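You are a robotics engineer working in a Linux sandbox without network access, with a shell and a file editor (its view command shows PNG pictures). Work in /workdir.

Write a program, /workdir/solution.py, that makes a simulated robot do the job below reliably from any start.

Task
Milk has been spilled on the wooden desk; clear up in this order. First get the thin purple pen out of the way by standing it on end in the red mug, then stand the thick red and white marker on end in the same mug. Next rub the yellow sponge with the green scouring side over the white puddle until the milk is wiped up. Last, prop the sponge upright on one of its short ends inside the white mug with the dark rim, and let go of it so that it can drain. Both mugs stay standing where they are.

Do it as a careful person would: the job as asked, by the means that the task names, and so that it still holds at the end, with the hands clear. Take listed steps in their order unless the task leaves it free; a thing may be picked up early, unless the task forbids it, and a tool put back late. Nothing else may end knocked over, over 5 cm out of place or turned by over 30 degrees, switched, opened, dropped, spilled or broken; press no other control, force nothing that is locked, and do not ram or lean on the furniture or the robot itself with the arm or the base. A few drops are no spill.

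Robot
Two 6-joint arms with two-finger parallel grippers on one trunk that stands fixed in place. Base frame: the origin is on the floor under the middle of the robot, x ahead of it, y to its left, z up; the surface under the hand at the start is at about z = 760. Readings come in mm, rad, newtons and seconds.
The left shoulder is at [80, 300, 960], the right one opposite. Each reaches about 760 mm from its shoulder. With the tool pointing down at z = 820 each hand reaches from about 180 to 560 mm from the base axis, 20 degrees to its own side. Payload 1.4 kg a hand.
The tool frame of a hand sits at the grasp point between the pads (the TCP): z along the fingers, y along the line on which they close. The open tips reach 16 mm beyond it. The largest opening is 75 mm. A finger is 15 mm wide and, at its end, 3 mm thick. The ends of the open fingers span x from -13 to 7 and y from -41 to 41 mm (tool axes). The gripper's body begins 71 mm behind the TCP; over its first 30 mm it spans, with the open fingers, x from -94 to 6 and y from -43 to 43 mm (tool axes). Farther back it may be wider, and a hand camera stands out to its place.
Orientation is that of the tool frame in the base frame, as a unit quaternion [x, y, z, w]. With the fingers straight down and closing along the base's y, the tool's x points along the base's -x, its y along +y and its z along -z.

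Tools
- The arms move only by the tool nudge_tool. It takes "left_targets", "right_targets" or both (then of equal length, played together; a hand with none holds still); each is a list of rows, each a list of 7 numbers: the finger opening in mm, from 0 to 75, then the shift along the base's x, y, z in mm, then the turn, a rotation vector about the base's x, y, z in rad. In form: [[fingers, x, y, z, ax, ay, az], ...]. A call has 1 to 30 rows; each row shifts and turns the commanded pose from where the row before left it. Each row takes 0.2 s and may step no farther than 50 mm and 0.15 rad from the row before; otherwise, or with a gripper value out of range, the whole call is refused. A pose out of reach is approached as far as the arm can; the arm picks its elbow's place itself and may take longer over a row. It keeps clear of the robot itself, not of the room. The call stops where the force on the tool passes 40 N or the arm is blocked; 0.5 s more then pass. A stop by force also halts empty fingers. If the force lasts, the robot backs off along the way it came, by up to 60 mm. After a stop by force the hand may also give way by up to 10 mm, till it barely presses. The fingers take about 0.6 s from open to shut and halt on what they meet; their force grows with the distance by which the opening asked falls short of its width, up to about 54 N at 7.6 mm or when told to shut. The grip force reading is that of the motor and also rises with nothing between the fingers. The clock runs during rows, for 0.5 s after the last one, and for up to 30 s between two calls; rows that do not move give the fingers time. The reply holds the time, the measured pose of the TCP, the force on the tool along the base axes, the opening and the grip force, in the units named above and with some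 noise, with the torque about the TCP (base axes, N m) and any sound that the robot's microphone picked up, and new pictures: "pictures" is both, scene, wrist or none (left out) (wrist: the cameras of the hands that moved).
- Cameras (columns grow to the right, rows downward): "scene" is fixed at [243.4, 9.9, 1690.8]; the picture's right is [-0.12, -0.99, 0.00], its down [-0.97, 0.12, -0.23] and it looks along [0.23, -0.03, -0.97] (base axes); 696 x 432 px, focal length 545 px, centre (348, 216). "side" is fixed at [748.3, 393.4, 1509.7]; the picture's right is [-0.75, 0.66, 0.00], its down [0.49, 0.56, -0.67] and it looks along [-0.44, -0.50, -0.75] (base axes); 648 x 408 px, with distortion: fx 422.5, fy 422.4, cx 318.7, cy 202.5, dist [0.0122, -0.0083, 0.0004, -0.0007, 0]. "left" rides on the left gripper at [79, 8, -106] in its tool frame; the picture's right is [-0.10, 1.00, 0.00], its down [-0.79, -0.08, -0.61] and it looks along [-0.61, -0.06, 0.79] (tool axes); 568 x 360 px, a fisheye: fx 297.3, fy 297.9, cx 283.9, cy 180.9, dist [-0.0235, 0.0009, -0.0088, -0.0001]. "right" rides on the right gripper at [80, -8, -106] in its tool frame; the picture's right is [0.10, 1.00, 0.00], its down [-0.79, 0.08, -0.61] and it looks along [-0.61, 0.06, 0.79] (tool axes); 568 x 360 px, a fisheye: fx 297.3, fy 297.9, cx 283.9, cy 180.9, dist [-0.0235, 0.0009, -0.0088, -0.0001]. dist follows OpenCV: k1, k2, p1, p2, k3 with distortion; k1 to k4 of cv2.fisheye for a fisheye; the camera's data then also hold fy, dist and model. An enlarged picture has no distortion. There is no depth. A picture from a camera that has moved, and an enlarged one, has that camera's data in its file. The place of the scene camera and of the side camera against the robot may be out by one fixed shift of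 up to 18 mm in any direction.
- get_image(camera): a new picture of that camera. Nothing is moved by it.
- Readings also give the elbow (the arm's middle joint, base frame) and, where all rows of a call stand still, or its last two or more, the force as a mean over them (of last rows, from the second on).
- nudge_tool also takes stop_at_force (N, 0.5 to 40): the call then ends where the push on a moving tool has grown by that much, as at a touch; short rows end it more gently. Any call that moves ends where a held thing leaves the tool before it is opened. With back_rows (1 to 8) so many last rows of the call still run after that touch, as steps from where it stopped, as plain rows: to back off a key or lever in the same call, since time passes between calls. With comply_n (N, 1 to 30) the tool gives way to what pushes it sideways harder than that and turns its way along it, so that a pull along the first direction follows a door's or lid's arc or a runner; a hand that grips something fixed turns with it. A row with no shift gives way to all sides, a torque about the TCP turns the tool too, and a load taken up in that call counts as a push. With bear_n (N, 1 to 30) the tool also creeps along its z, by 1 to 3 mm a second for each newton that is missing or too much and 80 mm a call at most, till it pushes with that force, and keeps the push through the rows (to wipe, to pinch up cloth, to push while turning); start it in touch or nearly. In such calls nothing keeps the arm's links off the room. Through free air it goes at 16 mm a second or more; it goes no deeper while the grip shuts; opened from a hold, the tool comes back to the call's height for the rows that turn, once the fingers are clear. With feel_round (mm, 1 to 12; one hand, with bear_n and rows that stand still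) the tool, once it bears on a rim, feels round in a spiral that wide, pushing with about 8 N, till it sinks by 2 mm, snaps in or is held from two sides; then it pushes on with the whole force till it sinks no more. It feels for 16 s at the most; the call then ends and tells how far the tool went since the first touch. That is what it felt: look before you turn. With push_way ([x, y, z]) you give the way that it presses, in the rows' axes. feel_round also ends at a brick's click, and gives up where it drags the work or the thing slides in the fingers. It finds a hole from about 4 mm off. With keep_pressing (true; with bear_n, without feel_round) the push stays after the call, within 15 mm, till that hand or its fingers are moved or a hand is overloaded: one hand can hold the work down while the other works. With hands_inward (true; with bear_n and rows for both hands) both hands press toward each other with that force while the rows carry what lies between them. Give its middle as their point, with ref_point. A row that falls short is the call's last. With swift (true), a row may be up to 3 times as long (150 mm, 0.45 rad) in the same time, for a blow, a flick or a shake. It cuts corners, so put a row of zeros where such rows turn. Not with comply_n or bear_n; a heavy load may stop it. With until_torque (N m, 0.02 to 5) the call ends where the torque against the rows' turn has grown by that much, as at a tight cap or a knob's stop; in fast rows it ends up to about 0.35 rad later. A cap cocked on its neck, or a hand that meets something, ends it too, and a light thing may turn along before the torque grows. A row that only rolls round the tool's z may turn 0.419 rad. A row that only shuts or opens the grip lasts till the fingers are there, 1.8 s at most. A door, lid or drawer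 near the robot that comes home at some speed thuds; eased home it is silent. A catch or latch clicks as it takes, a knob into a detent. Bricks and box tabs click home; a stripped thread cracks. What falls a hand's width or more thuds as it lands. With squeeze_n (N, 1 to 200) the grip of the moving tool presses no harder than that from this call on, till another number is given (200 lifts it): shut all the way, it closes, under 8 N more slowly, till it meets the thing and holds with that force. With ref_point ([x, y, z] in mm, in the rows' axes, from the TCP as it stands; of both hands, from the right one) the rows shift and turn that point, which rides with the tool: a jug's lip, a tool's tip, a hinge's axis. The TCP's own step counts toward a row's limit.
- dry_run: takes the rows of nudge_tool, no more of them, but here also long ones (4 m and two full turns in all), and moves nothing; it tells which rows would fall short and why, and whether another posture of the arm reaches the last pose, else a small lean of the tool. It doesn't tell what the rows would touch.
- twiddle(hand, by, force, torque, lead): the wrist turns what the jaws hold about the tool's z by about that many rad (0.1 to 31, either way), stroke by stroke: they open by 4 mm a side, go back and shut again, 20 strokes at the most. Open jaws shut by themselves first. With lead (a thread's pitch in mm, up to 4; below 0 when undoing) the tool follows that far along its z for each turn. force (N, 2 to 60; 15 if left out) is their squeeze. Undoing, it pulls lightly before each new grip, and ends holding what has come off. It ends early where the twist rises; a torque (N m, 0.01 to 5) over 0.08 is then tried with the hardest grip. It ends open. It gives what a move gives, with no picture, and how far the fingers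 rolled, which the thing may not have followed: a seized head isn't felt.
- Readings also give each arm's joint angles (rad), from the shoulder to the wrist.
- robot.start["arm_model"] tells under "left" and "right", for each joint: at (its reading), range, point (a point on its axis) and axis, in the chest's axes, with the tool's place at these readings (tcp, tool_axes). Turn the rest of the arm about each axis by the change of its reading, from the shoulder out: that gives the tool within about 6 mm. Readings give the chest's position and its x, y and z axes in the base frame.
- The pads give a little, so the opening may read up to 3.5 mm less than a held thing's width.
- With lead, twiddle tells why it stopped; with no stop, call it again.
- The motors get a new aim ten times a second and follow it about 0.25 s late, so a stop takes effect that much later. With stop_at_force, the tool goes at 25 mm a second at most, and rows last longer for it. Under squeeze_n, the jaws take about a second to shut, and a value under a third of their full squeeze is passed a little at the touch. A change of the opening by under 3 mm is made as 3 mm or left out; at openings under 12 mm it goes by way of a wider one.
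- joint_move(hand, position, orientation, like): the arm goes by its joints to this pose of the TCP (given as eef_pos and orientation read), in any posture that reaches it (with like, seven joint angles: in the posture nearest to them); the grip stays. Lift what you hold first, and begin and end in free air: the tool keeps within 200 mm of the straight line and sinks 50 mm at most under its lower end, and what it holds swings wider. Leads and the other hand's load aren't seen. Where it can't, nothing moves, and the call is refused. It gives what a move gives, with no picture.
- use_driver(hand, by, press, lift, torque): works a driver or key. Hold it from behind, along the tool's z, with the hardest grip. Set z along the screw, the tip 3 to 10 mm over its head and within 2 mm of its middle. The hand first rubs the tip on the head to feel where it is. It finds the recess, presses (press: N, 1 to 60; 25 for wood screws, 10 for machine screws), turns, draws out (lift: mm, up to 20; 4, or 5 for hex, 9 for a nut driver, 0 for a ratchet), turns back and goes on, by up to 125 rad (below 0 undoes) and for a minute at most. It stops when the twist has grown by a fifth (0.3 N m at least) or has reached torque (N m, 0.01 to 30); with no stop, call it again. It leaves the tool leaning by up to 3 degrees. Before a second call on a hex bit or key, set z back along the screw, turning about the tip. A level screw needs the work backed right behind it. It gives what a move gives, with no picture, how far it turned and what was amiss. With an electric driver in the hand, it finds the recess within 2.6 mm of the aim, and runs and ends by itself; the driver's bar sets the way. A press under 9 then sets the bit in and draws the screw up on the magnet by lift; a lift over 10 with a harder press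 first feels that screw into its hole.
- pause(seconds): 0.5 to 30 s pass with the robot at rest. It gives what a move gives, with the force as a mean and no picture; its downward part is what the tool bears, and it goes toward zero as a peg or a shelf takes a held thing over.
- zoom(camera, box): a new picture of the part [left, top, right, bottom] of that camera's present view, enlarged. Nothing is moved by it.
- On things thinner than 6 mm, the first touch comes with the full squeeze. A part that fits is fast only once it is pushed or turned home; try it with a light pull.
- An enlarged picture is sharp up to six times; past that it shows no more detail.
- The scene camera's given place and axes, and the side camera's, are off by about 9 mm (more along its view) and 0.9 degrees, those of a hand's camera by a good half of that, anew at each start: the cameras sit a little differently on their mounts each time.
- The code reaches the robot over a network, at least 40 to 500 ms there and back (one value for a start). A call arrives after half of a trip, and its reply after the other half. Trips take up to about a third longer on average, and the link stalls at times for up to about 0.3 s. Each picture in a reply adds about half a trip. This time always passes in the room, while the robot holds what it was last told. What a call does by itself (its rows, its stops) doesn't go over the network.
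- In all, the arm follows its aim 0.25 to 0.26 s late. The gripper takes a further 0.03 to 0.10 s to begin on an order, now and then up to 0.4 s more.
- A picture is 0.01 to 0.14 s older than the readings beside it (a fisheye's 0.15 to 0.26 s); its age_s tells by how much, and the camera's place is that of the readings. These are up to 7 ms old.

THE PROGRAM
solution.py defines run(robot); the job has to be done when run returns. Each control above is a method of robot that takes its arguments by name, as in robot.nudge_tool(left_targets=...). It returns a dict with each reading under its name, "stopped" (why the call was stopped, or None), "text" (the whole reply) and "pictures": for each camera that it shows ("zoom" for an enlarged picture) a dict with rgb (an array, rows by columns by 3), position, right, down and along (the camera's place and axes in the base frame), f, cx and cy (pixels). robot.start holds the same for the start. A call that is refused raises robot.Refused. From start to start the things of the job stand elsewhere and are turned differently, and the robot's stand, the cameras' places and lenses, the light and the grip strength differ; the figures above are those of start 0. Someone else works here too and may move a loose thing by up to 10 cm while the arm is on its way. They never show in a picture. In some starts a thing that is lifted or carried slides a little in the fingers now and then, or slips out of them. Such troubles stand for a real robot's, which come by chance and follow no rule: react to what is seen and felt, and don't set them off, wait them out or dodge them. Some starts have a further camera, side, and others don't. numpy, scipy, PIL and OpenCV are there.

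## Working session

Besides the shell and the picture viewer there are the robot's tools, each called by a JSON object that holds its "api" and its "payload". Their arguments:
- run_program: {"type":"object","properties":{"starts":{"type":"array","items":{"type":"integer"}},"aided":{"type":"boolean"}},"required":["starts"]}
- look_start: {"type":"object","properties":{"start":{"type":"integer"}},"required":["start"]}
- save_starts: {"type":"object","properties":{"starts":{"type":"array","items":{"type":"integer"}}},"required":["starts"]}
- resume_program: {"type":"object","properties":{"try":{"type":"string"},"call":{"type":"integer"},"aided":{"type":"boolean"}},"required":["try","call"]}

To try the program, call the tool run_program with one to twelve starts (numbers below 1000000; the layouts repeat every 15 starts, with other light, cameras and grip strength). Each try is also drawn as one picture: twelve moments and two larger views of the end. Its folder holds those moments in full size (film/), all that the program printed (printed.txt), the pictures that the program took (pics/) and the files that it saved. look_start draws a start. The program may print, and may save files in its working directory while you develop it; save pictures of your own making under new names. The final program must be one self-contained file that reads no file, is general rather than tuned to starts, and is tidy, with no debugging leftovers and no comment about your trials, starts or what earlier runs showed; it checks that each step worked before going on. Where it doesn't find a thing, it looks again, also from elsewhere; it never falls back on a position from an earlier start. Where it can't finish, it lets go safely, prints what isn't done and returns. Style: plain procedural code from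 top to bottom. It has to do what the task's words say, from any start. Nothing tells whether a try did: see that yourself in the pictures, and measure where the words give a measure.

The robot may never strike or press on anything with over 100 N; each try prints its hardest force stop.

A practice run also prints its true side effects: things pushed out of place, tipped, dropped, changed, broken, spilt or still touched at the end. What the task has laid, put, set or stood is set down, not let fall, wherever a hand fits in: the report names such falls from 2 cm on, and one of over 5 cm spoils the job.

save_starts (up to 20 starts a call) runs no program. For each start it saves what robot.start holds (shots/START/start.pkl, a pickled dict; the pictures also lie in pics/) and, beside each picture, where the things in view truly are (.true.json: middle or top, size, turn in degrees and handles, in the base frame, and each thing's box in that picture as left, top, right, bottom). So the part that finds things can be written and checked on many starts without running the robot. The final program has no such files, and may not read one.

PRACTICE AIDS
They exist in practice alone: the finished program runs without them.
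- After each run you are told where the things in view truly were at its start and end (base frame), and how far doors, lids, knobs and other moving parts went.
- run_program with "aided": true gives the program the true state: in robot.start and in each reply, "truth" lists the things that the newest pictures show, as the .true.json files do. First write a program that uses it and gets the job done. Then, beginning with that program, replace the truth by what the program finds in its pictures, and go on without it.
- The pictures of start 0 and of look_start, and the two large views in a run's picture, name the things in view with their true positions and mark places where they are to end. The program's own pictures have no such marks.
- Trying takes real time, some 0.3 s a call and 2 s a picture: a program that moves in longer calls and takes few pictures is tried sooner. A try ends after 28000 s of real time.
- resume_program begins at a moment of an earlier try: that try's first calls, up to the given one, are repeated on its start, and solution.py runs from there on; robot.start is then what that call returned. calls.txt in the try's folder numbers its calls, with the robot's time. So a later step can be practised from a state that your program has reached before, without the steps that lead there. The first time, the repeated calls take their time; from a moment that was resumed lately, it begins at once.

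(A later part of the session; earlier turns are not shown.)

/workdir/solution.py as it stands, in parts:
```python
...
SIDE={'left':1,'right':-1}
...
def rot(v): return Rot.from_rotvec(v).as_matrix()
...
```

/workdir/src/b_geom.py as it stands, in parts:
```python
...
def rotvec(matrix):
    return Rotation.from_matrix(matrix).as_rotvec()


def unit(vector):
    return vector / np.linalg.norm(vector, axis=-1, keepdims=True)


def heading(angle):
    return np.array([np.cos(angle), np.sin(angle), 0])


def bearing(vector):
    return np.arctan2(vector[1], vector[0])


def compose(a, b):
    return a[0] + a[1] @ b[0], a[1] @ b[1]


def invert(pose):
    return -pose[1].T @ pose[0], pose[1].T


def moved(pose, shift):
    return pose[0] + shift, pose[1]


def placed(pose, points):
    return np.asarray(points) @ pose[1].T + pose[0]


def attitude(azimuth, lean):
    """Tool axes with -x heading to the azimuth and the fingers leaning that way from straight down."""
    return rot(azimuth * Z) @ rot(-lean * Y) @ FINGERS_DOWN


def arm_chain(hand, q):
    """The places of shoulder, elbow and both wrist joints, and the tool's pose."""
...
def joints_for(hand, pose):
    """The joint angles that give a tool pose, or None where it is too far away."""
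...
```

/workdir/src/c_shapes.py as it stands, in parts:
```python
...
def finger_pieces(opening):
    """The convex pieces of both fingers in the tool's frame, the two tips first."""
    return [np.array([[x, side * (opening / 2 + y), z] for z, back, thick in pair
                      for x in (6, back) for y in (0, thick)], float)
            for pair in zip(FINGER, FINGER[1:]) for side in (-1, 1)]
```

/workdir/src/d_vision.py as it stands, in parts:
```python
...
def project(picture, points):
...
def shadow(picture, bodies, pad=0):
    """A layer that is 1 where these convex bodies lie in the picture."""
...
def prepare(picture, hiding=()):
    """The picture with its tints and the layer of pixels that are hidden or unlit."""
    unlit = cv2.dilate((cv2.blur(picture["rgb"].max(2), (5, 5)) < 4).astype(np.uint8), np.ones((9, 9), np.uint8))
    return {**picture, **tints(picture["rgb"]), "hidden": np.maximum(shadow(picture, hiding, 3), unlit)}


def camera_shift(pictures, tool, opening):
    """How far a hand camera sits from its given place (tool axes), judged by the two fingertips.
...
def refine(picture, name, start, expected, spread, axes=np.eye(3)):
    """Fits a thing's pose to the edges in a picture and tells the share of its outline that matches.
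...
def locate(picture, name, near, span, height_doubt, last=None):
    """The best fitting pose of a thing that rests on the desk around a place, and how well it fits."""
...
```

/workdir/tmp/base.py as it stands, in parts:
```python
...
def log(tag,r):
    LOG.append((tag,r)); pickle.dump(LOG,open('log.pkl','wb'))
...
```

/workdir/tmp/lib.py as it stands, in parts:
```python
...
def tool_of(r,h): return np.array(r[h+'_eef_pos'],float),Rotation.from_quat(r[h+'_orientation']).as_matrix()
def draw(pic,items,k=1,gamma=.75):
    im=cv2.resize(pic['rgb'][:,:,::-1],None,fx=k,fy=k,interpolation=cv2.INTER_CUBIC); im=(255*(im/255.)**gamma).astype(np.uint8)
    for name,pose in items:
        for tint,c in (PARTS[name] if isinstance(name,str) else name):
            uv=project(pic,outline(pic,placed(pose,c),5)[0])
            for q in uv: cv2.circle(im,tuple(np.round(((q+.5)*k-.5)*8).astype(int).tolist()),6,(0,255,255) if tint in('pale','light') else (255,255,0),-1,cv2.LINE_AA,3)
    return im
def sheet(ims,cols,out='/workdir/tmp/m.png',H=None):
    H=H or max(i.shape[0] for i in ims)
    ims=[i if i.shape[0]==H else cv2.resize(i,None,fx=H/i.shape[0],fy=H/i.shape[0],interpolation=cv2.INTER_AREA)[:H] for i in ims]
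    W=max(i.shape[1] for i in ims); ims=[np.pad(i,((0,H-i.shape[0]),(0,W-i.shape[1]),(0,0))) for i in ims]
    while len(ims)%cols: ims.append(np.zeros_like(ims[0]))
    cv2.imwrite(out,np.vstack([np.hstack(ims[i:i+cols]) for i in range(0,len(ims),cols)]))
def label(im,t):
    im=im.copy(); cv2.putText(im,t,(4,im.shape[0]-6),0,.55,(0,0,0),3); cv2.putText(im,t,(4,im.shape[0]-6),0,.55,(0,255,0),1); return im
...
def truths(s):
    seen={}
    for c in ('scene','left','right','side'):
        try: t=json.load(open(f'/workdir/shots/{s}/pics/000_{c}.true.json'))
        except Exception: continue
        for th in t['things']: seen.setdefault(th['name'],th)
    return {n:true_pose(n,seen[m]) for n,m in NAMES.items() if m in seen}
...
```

View /workdir/tmp/m.png

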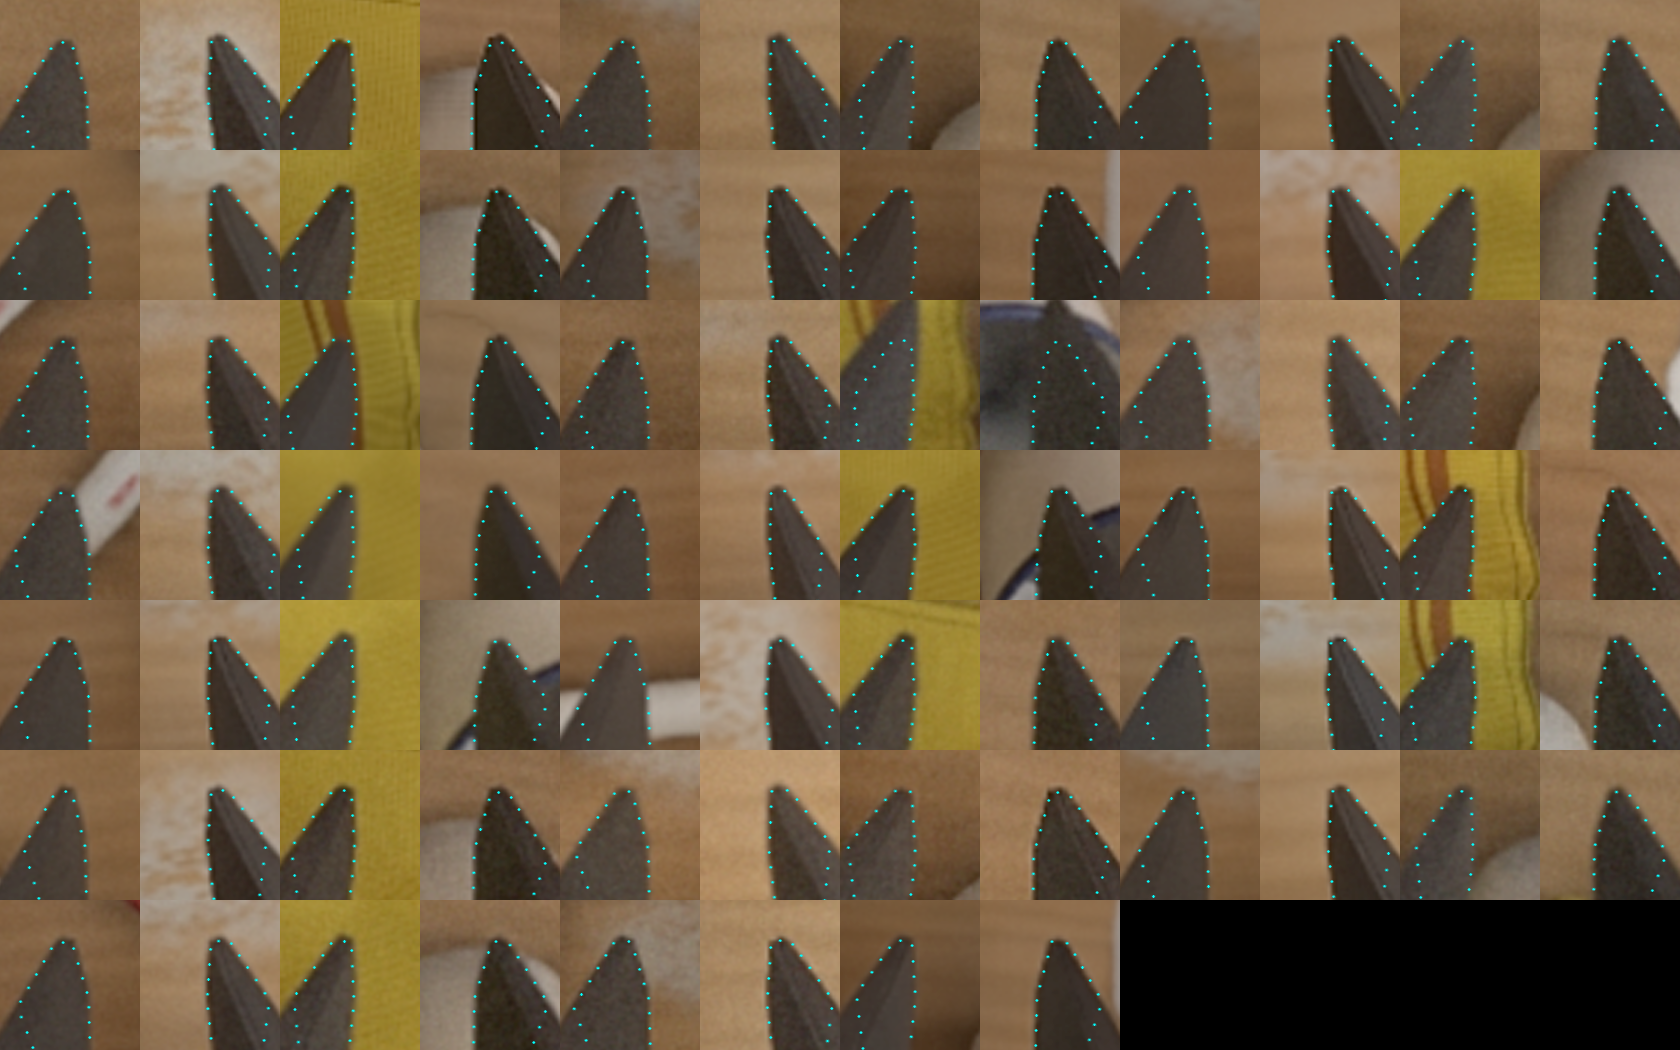

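```bash
cd /workdir; cat > tmp/q.py <<'E'
from lib import *
import time
ims=[]
for s in range(20):
    d=pickle.load(open(f'shots/{s}/start.pkl','rb')); T=truths(s); t0=time.time()
    p=prepare(d['pictures']['scene']); items=[]; line=''
    for n in PARTS:
        pose,q=locate(p,n,np.array([500,0,DESK+HEIGHT[n]]),(200,450),1); items.append((n,pose))
        e=pose[0][:2]-T[n][0][:2] if n in T else np.zeros(2)*np.nan
        line+=f'{n} {q:.2f} {str(e):16s}'
    print(s,line,round(time.time()-t0,1))
    im=draw(p,items,2); uv=project(p,np.array([[x,y,760] for x in(340,700) for y in (-380,340)]))*2
    a,b=np.maximum(uv.min(0),0).astype(int),uv.max(0).astype(int); im=im[a[1]:b[1],a[0]:b[0]]
    if im.shape[0]>im.shape[1]: im=np.ascontiguousarray(np.rot90(im))
    ims.append(label(im,str(s)))
sheet(ims[:12],3,H=330)
E
time python3 tmp/q.py
```

```text
0 pen 0.88 [26.1 -0.7]     marker 0.86 [23.4  1.6]     sponge 0.93 [26.1 -4.4]     red mug 0.67 [27.9  0.7]     white mug 0.63 [ 75.8 337. ]    1.0
1 pen 0.85 [6.9 4.9]       marker 0.89 [1.3 6.1]       sponge 0.91 [9.7 3.4]       red mug 0.63 [8.  3.9]       white mug 0.57 [ 18.4 345.4]    1.0
2 pen 0.85 [2.5 7.5]       marker 0.90 [ 3.4 11.5]     sponge 0.93 [3.3 4.8]       red mug 0.59 [4.3 4.7]       white mug 0.64 [ 53.9 325.7]    1.0
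3 pen 0.86 [-7.9  2.5]     marker 0.88 [-10.    5.4]   sponge 0.92 [-6.3 -0.2]     red mug 0.66 [-3.6  3. ]     white mug 0.74 [-7.2 -2.2]      1.0
4 pen 0.87 [11.4 14.5]     marker 0.85 [ 8.  19.5]     sponge 0.93 [15.2 12.9]     red mug 0.60 [13.5 14.1]     white mug 0.74 [ 75.7 339.7]    1.1
5 pen 0.86 [-1.2 -9.7]     marker 0.89 [ -3.8 -10.4]   sponge 0.92 [-0.6 -9.8]     red mug 0.66 [  0.3 -11. ]   white mug 0.73 [-0.2 -9.6]      1.0
6 pen 0.88 [-5.6 -9.1]     marker 0.89 [-4.7 -6. ]     sponge 0.94 [ -6.  -13.1]   red mug 0.54 [-2.  -8.7]     white mug 0.59 [ -8.8 -16.8]    1.0
7 pen 0.86 [-3.4  3. ]     marker 0.86 [-6.   4.5]     sponge 0.93 [-3.5  1.1]     red mug 0.66 [-3.1  3.4]     white mug 0.59 [ 75.9 335.5]    1.0
8 pen 0.85 [-18.3  20.6]   marker 0.88 [-23.1  22.8]   sponge 0.91 [-15.8  19.1]   red mug 0.64 [-14.9  19.7]   white mug 0.68 [ 67.7 355.8]    1.1
9 pen 0.88 [9.9 0.1]       marker 0.91 [ 9.3 -2.3]     sponge 0.93 [ 9.4 -0.9]     red mug 0.69 [11.5 -0.5]     white mug 0.66 [ 9.  -0.5]      1.1
10 pen 0.86 [ 2.3 -2.9]     marker 0.85 [5.8 0.1]       sponge 0.92 [ 1.4 -5.3]     red mug 0.61 [ 6.5 -4.4]     white mug 0.68 [-2.9 -4.9]      1.1
11 pen 0.86 [23.7 10.5]     marker 0.89 [20.3 10.1]     sponge 0.92 [25.4  8.1]     red mug 0.61 [24.7  9.6]     white mug 0.61 [  0.7 378.9]    1.0
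12 pen 0.87 [-0.8 -1.8]     marker 0.90 [ 3.7 -6.3]     sponge 0.93 [-3.  -1.6]     red mug 0.69 [ 3.  -5.7]     white mug 0.74 [-1.7  0.9]      1.1
13 pen 0.87 [-14.6  -6.3]   marker 0.84 [-22.1   0.1]   sponge 0.93 [-12.3  -7.7]   red mug 0.29 [-117.9 -165.6] white mug 0.48 [ -8.3 -15.6]    1.0
14 pen 0.88 [  5.1 -20.6]   marker 0.90 [  6.3 -22.1]   sponge 0.93 [  4.6 -20.1]   red mug 0.75 [  7.2 -20.5]   white mug 0.49 [ 26.1 307.8]    1.1
15 pen 0.87 [-7.5  0.2]     marker 0.89 [-6.7  1.4]     sponge 0.93 [-6.7 -2.6]     red mug 0.23 [ -88.7 -159.7] white mug 0.76 [-7.5 -2.1]      1.1
16 pen 0.84 [  8.5 -25.5]   marker 0.88 [  6.5 -26.1]   sponge 0.90 [ 11.  -27.1]   red mug 0.62 [ 10.8 -25. ]   white mug 0.64 [ 23.7 316.1]    1.1
17 pen 0.88 [-3.2 -9.7]     marker 0.90 [-3.1 -3.6]     sponge 0.93 [ -1.9 -13.2]   red mug 0.57 [-0.7 -9.3]     white mug 0.73 [ 48.5 313.6]    1.1
18 pen 0.86 [  6.3 -20.9]   marker 0.85 [  2.5 -13.2]   sponge 0.92 [  7.1 -27.7]   red mug 0.65 [ 12.  -19.5]   white mug 0.64 [ 41.3 316.7]    1.0
19 pen 0.87 [-12.2 -18.1]   marker 0.90 [-12.3 -14.4]   sponge 0.93 [ -9.3 -21.9]   red mug 0.65 [ -7.7 -17.2]   white mug 0.64 [ 58.1 312.1]    1.0
real	0m21.852s
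user	0m21.691s
sys	0m0.372s
```

View /workdir/tmp/m.png

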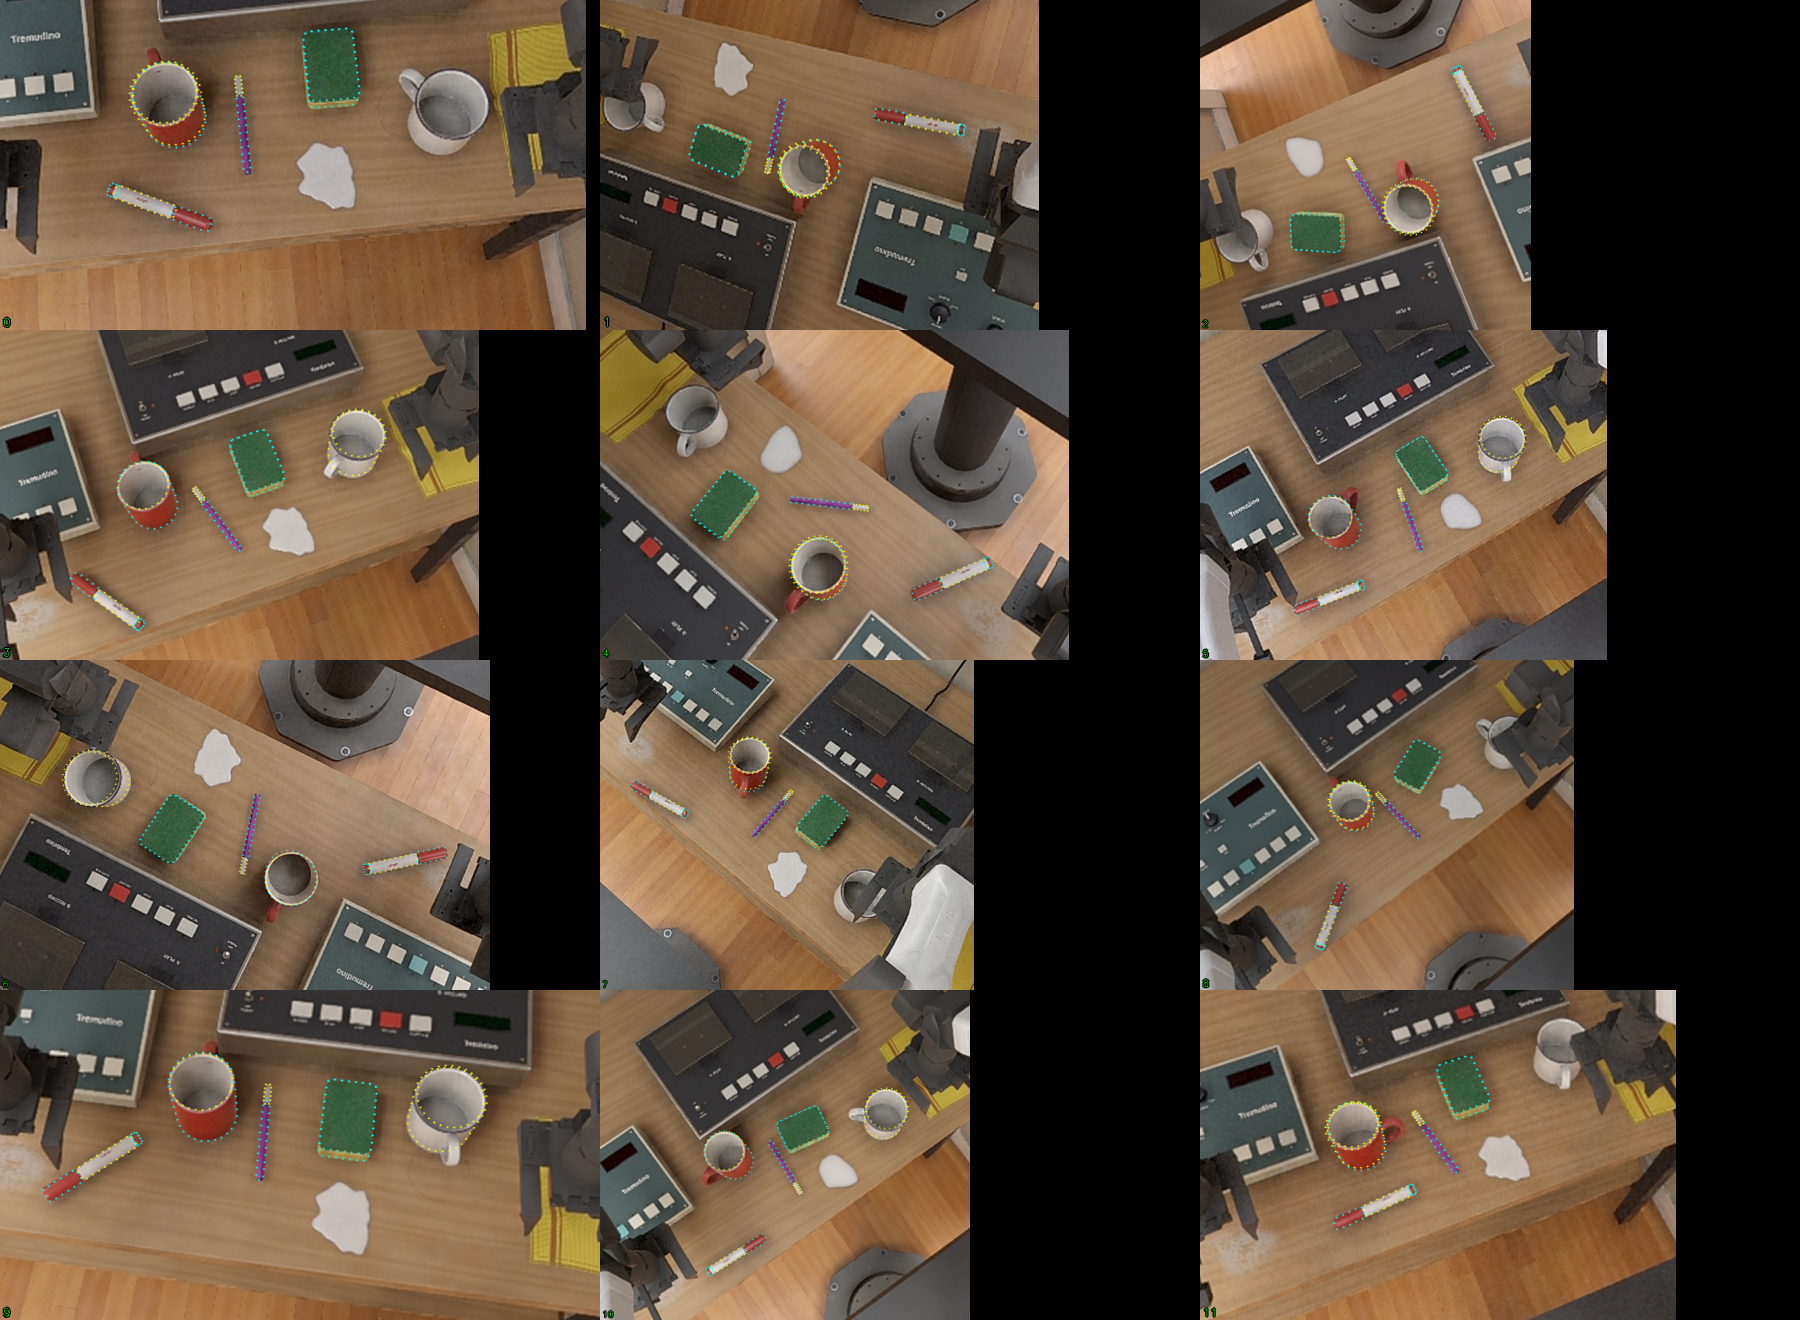

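```bash
cd /workdir; cat > tmp/q.py <<'E'
from lib import *
import time
ims=[]
for s in (0,3):
    L=pickle.load(open(f'runs/004_start{s}/log.pkl','rb')); T=truths(s); d=L[0][1]
    sh=camera_shift([d['pictures']['left']],tool_of(d,'left'),d['left_opening'])
    last=None
    for tag,r in L[3:]:
        if 'left' not in r['pictures']: continue
        n='pen' if tag.startswith('pen') else 'marker'; st=tag.split()[-1]
        tool=tool_of(r,'left'); p=r['pictures']['left']; t0=time.time()
        p=prepare({**p,'position':p['position']+tool[1]@sh},[placed(tool,c) for c in finger_pieces(r['left_opening'])])
        if st=='high': last=None
        items=[]
        if st in('high','mid','low','touch'):
            pose,q=locate(p,n,T[n][0],(120,120),8,last); last=pose; items.append((n,pose)); ref=T[n][0]
            held=compose(invert(tool),pose); held[0][1]=0; dd=held[1][:,0]*[1,0,1]; dd=unit(dd); held=(held[0],np.c_[dd,Y,np.cross(dd,Y)])
        elif st in('shut','lifted','over','in','down'):
            e=compose(tool,held); pose,q=refine(p,n,e,e,[8,1,8,.02,.2,.02],tool[1]); items.append((n,pose)); ref=e[0]
            hh=compose(invert(tool),pose); dd=hh[1][:,0]; print('   in hand',hh[0],np.degrees(np.arctan2(dd[2],dd[0])).round(1), 'ends',hh[0]-dd*LENGTH[n]/2,hh[0]+dd*LENGTH[n]/2)
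            p['hidden']=np.maximum(p['hidden'],shadow(p,[placed(pose,c) for _,c in PARTS[n]],3))
        if items: print(s,tag,round(q,2),pose[0]-ref,np.degrees(bearing(pose[1][:,0])).round(1),np.degrees(pose[1][2,0]).round(1),round(time.time()-t0,2))
        if st in('over','in','down','open','left','high'):
            pose,q=locate(p,'red mug',T['red mug'][0],(120,120),8); items.append(('red mug',pose)); print('      mug',tag,round(q,2),pose[0]-T['red mug'][0],np.degrees(pose[1][:2,2]))
        ims.append(label(draw(p,items)[20:320,110:460],f'{s} {tag}'))
sheet(ims[:22],5); sheet(ims[22:],5,'tmp/m1.png')
E
time python3 tmp/q.py
```

```text
0 pen high 0.86 [ 12.1 -26.4  16.4] 2.1 1.7 0.22
      mug pen high 0.76 [  3.5 -16.    8.8] [-3.7  6. ]
0 pen mid 0.89 [  2.6 -17.7  15.9] 2.2 2.2 0.21
0 pen low 0.88 [  2.7 -13.2  14.4] 2.7 3.0 0.2
0 pen touch 0.87 [  5.1 -14.2  10.8] 2.6 3.6 0.22
   in hand [-39.4  -0.2  44.2] 148.4 ends [15.9 -0.1 10.1] [-94.8  -0.3  78.2]
0 pen shut 0.71 [-3.4 -0.2 -0.1] -0.4 4.9 0.05
   in hand [-39.8  -0.1  43.5] 150.1 ends [16.5 -0.1 11.1] [-96.2  -0.2  75.9]
0 pen lifted 0.63 [-3.4 -0.2  0.9] 0.0 2.2 0.05
   in hand [-39.1   0.   45.5] 149.3 ends [16.9  0.1 12.4] [-95.   -0.1  78.7]
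0 pen over 0.76 [ 0.2 -1.4  2.9] 114.7 -57.1 0.04
      mug pen over 0.22 [-97.7 109.1  -0.2] [ 0. -0.]
   in hand [-38.7   0.1  45.3] 149.2 ends [17.1 -0.  12. ] [-94.6   0.2  78.5]
0 pen in 0.69 [ 0.  -1.4  3.3] 94.7 -57.1 0.04
      mug pen in 0.15 [-115.9   16.2    2.7] [ 1.2 -0.4]
   in hand [-37.3   0.6  47.4] 147.0 ends [17.2 -0.  12.1] [-91.9   1.2  82.8]
0 pen down 0.72 [-0.4 -3.9  3.3] 52.2 -57.3 0.04
      mug pen down 0.16 [ 93.5 128.3  -0. ] [0.  0.1]
      mug pen open 0.76 [ 1.4  1.4 13.6] [-1.9  3.4]
      mug pen left 0.78 [ 3.9  0.5 16.5] [-2.5  2.6]
0 marker pen high 0.82 [  7.2 -22.7  -2.3] 66.2 -2.8 0.23
      mug marker pen high 0.68 [ 1.  -8.9 12.1] [-4.5  4.5]
0 marker pen mid 0.78 [  3.4 -16.4  -7.7] 66.5 -2.2 0.22
0 marker pen low 0.59 [ 2.8 -7.9 -7.3] 66.9 -1.9 0.22
0 marker pen touch 0.56 [ 1.6 -6.8 -8. ] 66.6 -2.1 0.24
   in hand [-32.6  -0.9  41. ] 141.7 ends [20.4 -1.6 -0.8] [-85.6  -0.3  82.8]
0 marker pen shut 0.57 [ 0.1 -1.7  2.9] 64.2 -2.8 0.05
   in hand [-35.6  -0.9  44.2] 142.5 ends [18.  -1.6  3.1] [-89.2  -0.3  85.2]
0 marker pen lifted 0.56 [2.2 2.  1.9] 64.6 -1.7 0.05
   in hand [-30.8  -0.4  42.4] 141.3 ends [21.9 -1.   0.2] [-83.5   0.2  84.5]
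0 marker pen over 0.61 [0.3 0.8 2.2] -92.1 -57.2 0.05
      mug marker pen over 0.38 [-15.8 101.5   0.1] [-0.  0.]
   in hand [-31.5  -0.6  41.5] 141.7 ends [21.4 -1.1 -0.3] [-84.5  -0.   83.4]
0 marker pen in 0.63 [0.4 1.9 2. ] -86.6 -57.2 0.05
      mug marker pen in 0.33 [-20.1  96.6   0.1] [-0.  0.]
   in hand [-31.8  -0.5  41. ] 142.5 ends [21.8 -1.  -0.1] [-85.4  -0.1  82. ]
0 marker pen down 0.63 [0.3 2.5 2.1] -82.9 -57.2 0.05
      mug marker pen down 0.16 [ 84.5 124.6   0.8] [-0.2  0.1]
      mug marker pen open 0.43 [  7.  -10.8  -1.6] [ 2.  -2.7]
      mug marker pen left 0.77 [ 2.9 -2.1 16.5] [-1.8  2.5]
3 pen high 0.88 [  8.1 -14.7   7.4] 16.7 0.4 0.2
      mug pen high 0.74 [  1.6 -10.2   7.5] [-2.3  2. ]
3 pen mid 0.9 [ -0.9 -14.7   9.6] 16.7 0.8 0.22
3 pen low 0.88 [  1.  -11.4   7.1] 17.1 1.9 0.22
3 pen touch 0.88 [  1.3 -10.4   5.3] 17.4 1.8 0.21
   in hand [-27.7  -0.2  38.7] 143.3 ends [24.5 -0.7 -0.1] [-79.8   0.3  77.5]
3 pen shut 0.73 [-5.2 -1.7 -0.4] 16.2 0.2 0.05
   in hand [-29.   -0.1  37.8] 145.7 ends [24.7 -0.4  1.1] [-82.7   0.1  74.4]
3 pen lifted 0.75 [-4.6 -1.6  1.4] 16.6 -1.7 0.05
   in hand [-28.2  -0.2  38. ] 145.1 ends [25.1 -0.6  0.8] [-81.5   0.1  75.1]
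3 pen over 0.7 [-0.6 -0.3  5.4] -131.5 -57.3 0.05
      mug pen over 0.12 [ 94.9 101.    1.7] [-0.3 -0.4]
   in hand [-27.7  -0.3  39. ] 144.4 ends [25.2 -0.7  1.2] [-80.5   0.2  76.8]
3 pen in 0.74 [0.2 0.5 5.3] 15.1 -57.3 0.05
      mug pen in 0.11 [88.1 96.7  1.9] [-0.4 -0.4]
   in hand [-28.2  -0.3  37.2] 145.8 ends [25.5 -0.7  0.7] [-82.    0.   73.8]
3 pen down 0.75 [-1.2 -0.6  5.8] -72.9 -57.3 0.05
      mug pen down 0.11 [105.7 -47.8  -2.3] [ 9.2 -2.3]
      mug pen open 0.14 [112.3 -48.1  -5.6] [0.9 1.5]
      mug pen left 0.75 [-0.  -8.9  9.9] [-2.   0.1]
3 marker pen high 0.85 [10.7 -4.4  3.3] -144.1 -0.3 0.21
      mug marker pen high 0.69 [10.4 -2.4 15. ] [-2.2  1.1]
3 marker pen mid 0.75 [19.3 59.1  2.5] -137.5 -0.8 0.24
3 marker pen low 0.58 [13.2 62.5  1.8] -133.4 0.2 0.25
3 marker pen touch 0.17 [-63.3  86.5   1.4] 93.8 0.4 0.23
   in hand [-39.2   0.   39.9] 146.8 ends [17.3  0.   2.9] [-95.6  -0.   76.8]
3 marker pen shut 0.0 [0. 0. 0.] 35.0 2.4 0.05
   in hand [-39.2   0.   39.9] 146.8 ends [17.3  0.   2.9] [-95.6   0.   76.8]
3 marker pen lifted 0.0 [0. 0. 0.] 34.9 -0.0 0.05
   in hand [-39.2   0.   39.9] 146.8 ends [17.3  0.   2.9] [-95.6   0.   76.8]
3 marker pen over 0.0 [0. 0. 0.] 97.1 -57.3 0.05
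      mug marker pen over 0.2 [-102.4  113.9   -0.1] [0. 0.]
   in hand [-39.2  -0.   39.9] 146.8 ends [17.3 -0.   2.9] [-95.6  -0.   76.8]
3 marker pen in 0.0 [0. 0. 0.] 95.9 -57.3 0.05
      mug marker pen in 0.18 [-83.  106.7   0.1] [-0. -0.]
   in hand [-39.2  -0.   39.9] 146.8 ends [17.3 -0.   2.9] [-95.6  -0.   76.8]
3 marker pen down 0.0 [0. 0. 0.] 87.8 -57.3 0.05
      mug marker pen down 0.13 [106.3 -31.5  -3.4] [-2.1  2.3]
      mug marker pen open 0.64 [-1.7 -3.4 -1. ] [-3.4  3.9]
      mug marker pen left 0.71 [-0.2 -2.4  2.6] [-2.8  0.7]
real	0m6.575s
user	0m6.534s
sys	0m0.224s
```

View /workdir/tmp/m.png

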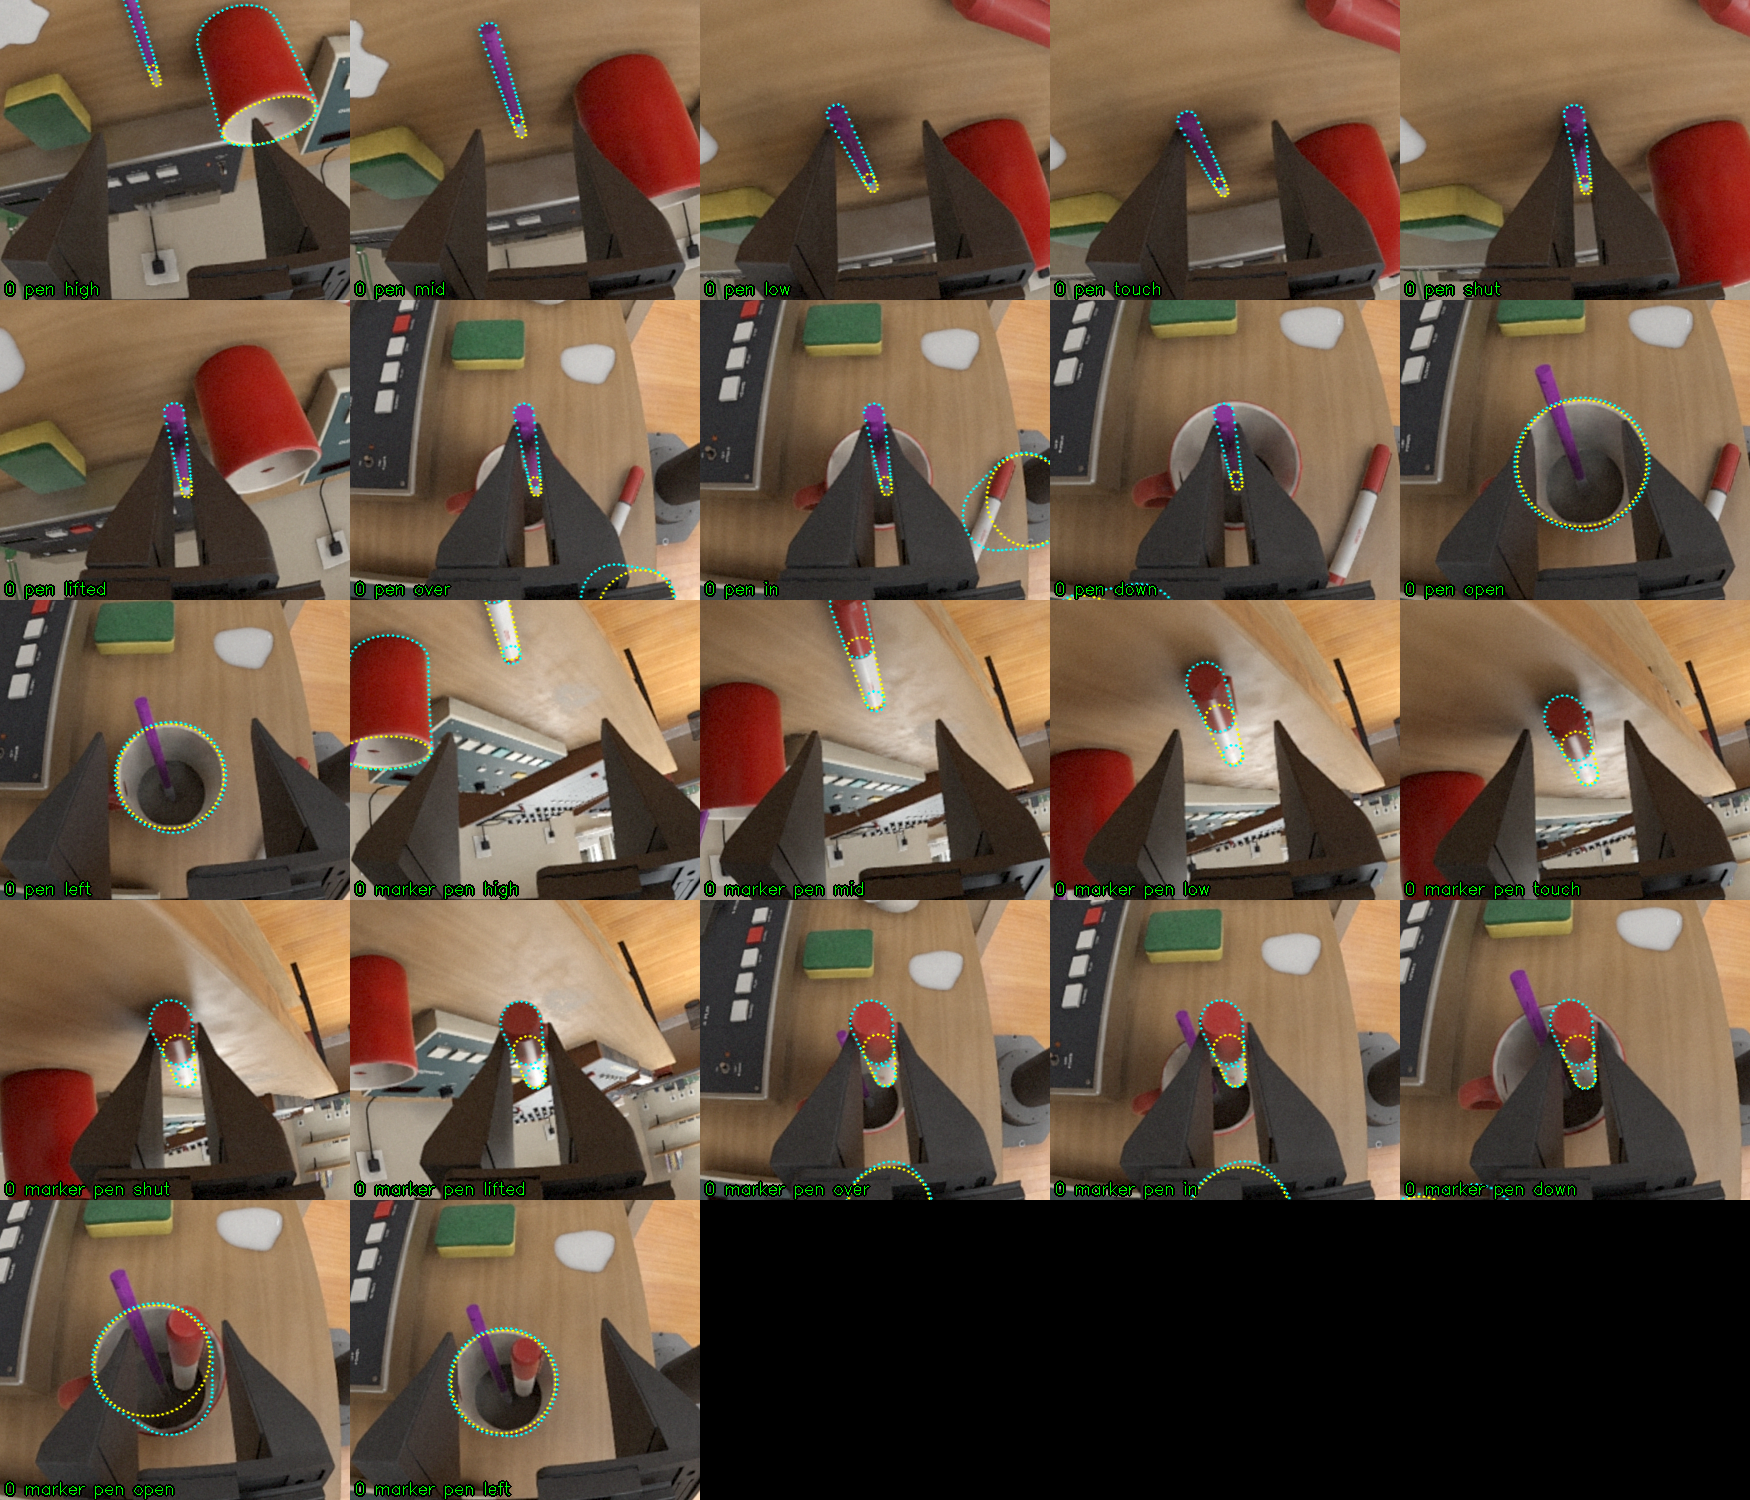

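```bash
cd /workdir; cat > src/e_motion.py <<'E'
# ---------------------------------------------------------------- moving and looking

NOW = {}           # the latest readings
AIM = {}           # each hand's commanded pose, which the soft arm trails
OPENING = {}       # each hand's commanded opening
CAMERA_SHIFT = {}  # each hand camera's offset from its given place


def tool(hand):
    return np.array(NOW[hand + "_eef_pos"], float), Rotation.from_quat(NOW[hand + "_orientation"]).as_matrix()


def rows_for(path, opening):
    return [[float(opening), *(b[0] - a[0]).tolist(), *rotvec(b[1] @ a[1].T).tolist()]
            for a, b in zip(path, path[1:])]


def line_path(start, goal, step=40.0):
    shift, turn = goal[0] - start[0], rotvec(goal[1] @ start[1].T)
    count = int(max(np.linalg.norm(shift) / step, np.linalg.norm(turn) / (step / 300))) + 1
    return [(start[0] + share * shift, rot(share * turn) @ start[1]) for share in np.linspace(0, 1, count + 1)]


def joint_path(hand, start, goal):
    """A path on which the joints turn evenly, so that it stays within their ranges."""
    first, last = joints_for(hand, start), joints_for(hand, goal)
    if first is None or last is None:
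        return line_path(start, goal)
    count = 2
    while True:
        shares = np.interp(np.arange(count + 1), [0, 1, count - 1, count], [0, 0.5 / (count - 1), 1 - 0.5 / (count - 1), 1])
        path = [arm_chain(hand, first + share * (last - first))[1] for share in shares]
        rows = np.array(rows_for(path, 0))
        if np.linalg.norm(rows[:, 1:4], axis=1).max() < 45 and np.linalg.norm(rows[:, 4:], axis=1).max() < 0.145:
            return path
        count += 1


def follow(robot, hand, path, opening=None, **options):
    """Sends the hand along a path that begins at its commanded pose; tells whether it got through."""
    if opening is not None:
        OPENING[hand] = opening
    rows = rows_for(path, OPENING[hand])
    for first in range(0, len(rows), 30):
        NOW.update(robot.nudge_tool(**{hand + "_targets": rows[first:first + 30]}, **options))
        if NOW["stopped"]:
            AIM[hand] = tool(hand)
            return False
    AIM[hand] = path[-1]
    return True


def glide(robot, hand, goal, step=40.0, opening=None):
    return follow(robot, hand, line_path(AIM[hand], goal, step), opening)


def grip(robot, hand, opening, **options):
    return follow(robot, hand, [AIM[hand]] * 2, opening, **options)


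def hand_picture(robot, hand):
    NOW.update(robot.pause(seconds=0.5) if False else {})
    reply = robot.get_image(camera=hand)
    picture = reply["pictures"][hand]
    pose = tool(hand)
    picture = {**picture, "position": picture["position"] + pose[1] @ CAMERA_SHIFT[hand]}
    return prepare(picture, [placed(pose, piece) for piece in finger_pieces(NOW[hand + "_opening"])])


E
cat > tmp/exp3.py <<'E'
import pickle
LOG=[]
def log(tag,**k):
    LOG.append((tag,{**{a:b for a,b in NOW.items() if a!='pictures'},**k})); pickle.dump(LOG,open('log.pkl','wb'))
def show(tag,h='right'):
    t=tool(h); print(tag,NOW['time'],NOW['stopped'],np.round(t[0],1),'lag',np.round(t[0]-AIM[h][0],1),'F',NOW[h+'_contact_force'],'o',NOW[h+'_opening'],NOW[h+'_grip_force'],flush=True)
def snap(robot,tag,h='right'):
    r=robot.get_image(camera=h); p=r['pictures'][h]; print('   reading moved',np.round(np.array(r.get(h+'_eef_pos',[0,0,0]))-tool(h)[0],1), [ (t.get('centre'),t.get('corners'),t.get('top_z')) for t in r.get('truth',[]) if t['name']=='sponge'])
    NOW.update(r); pose=tool(h); p={**p,'position':p['position']+pose[1]@CAMERA_SHIFT[h]}; log(tag,pictures={h:p}); show(tag)
    return prepare(p,[placed(pose,c) for c in finger_pieces(NOW[h+'_opening'])])
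def zoom(robot,P,half,tag,cam='scene'):
    c=robot.start['pictures'][cam]; u,v=project({**c,'model':None},P); H,W=c['rgb'].shape[:2]; k=half*c['f']/np.linalg.norm(P-c['position'])
    r=robot.zoom(camera=cam,box=[int(max(0,u-k*1.3)),int(max(0,v-k)),int(min(W,u+k*1.3)),int(min(H,v+k))]); log(tag,pictures=r['pictures'])
def gp(pose,az,inset,lean,h):
    d=heading(bearing(pose[1][:,0])); d=d*np.sign(d@heading(az)); R=attitude(bearing(d),lean)
    return pose[0]-d*(47-inset)+(h-15.5)*Z-R@FINGERTIP,R
def run(robot):
    NOW.update(robot.start); h='right'
    for k in SIDE: AIM[k]=tool(k); OPENING[k]=75
    T={t['name']:t for t in robot.start['truth']}
    follow(robot,h,joint_path(h,AIM[h],(np.array([290.,-350,960]),attitude(-.2,0))))
    r=robot.get_image(camera=h); CAMERA_SHIFT[h]=camera_shift([robot.start['pictures'][h],r['pictures'][h]],tool(h),NOW[h+'_opening']); print(CAMERA_SHIFT); log('park',pictures=r['pictures'])
    pose=(np.array(T['sponge']['centre'],float),np.eye(3)); near=pose[0].copy(); lean=np.radians(20)
    follow(robot,h,joint_path(h,AIM[h],moved(gp(pose,0,43,lean,8),130*Z)))
    for i,up in enumerate((70,42,40,0)):
        p=snap(robot,'approach'); pose,q=locate(p,'sponge',near,(100,100),8,pose if i else None); g=gp(pose,0,43,lean,8)
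        print('fit',q,pose[0],'err in tool',tool(h)[1].T@((g[0]-tool(h)[0])*[1,1,0]))
        g=moved(g,up*Z+((AIM[h][0]-tool(h)[0])*[1,1,0] if i else 0)-(6*Z if up==0 else 0)); glide(robot,h,g,20)
    p=snap(robot,'down'); pose,q=locate(p,'sponge',near,(100,100),8,pose); print(q,pose[0],compose(invert(tool(h)),pose)[0])
    for f in (3,6,10,20,8):
        grip(robot,h,0,squeeze_n=f); snap(robot,f'squeeze {f}')
    base=AIM[h]; z0=tool(h)[0][2]
    glide(robot,h,moved(base,60*Z),20); snap(robot,'lifted')
    P=np.array([466.,-68,760]); off=(P-near)*[1,1,0]; zoom(robot,P,130,'before')
    glide(robot,h,moved(base,off+60*Z+[-20,0,0])); snap(robot,'over puddle')
    glide(robot,h,moved(base,off-12*Z+[-20,0,0]),12); snap(robot,'pressed')
    c=moved(base,off-12*Z)
    for k in range(2):
        path=[AIM[h]]
        for w in ([35,0,0],[-35,0,0]): path+=line_path(path[-1],moved(c,np.array(w)),12)[1:]
        follow(robot,h,path); snap(robot,'stroked')
        keep=AIM[h]; glide(robot,h,moved(keep,50*Z),25); glide(robot,h,moved(keep,[90,0,80])); zoom(robot,P,130,'after'); zoom(robot,P,130,'after side','side')
        glide(robot,h,moved(keep,40*Z)); glide(robot,h,keep,12); show('again')
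E
cat src/[a-e]_*.py tmp/exp3.py > solution.py; python3 -c "import solution"
```

```text
(no output)
```

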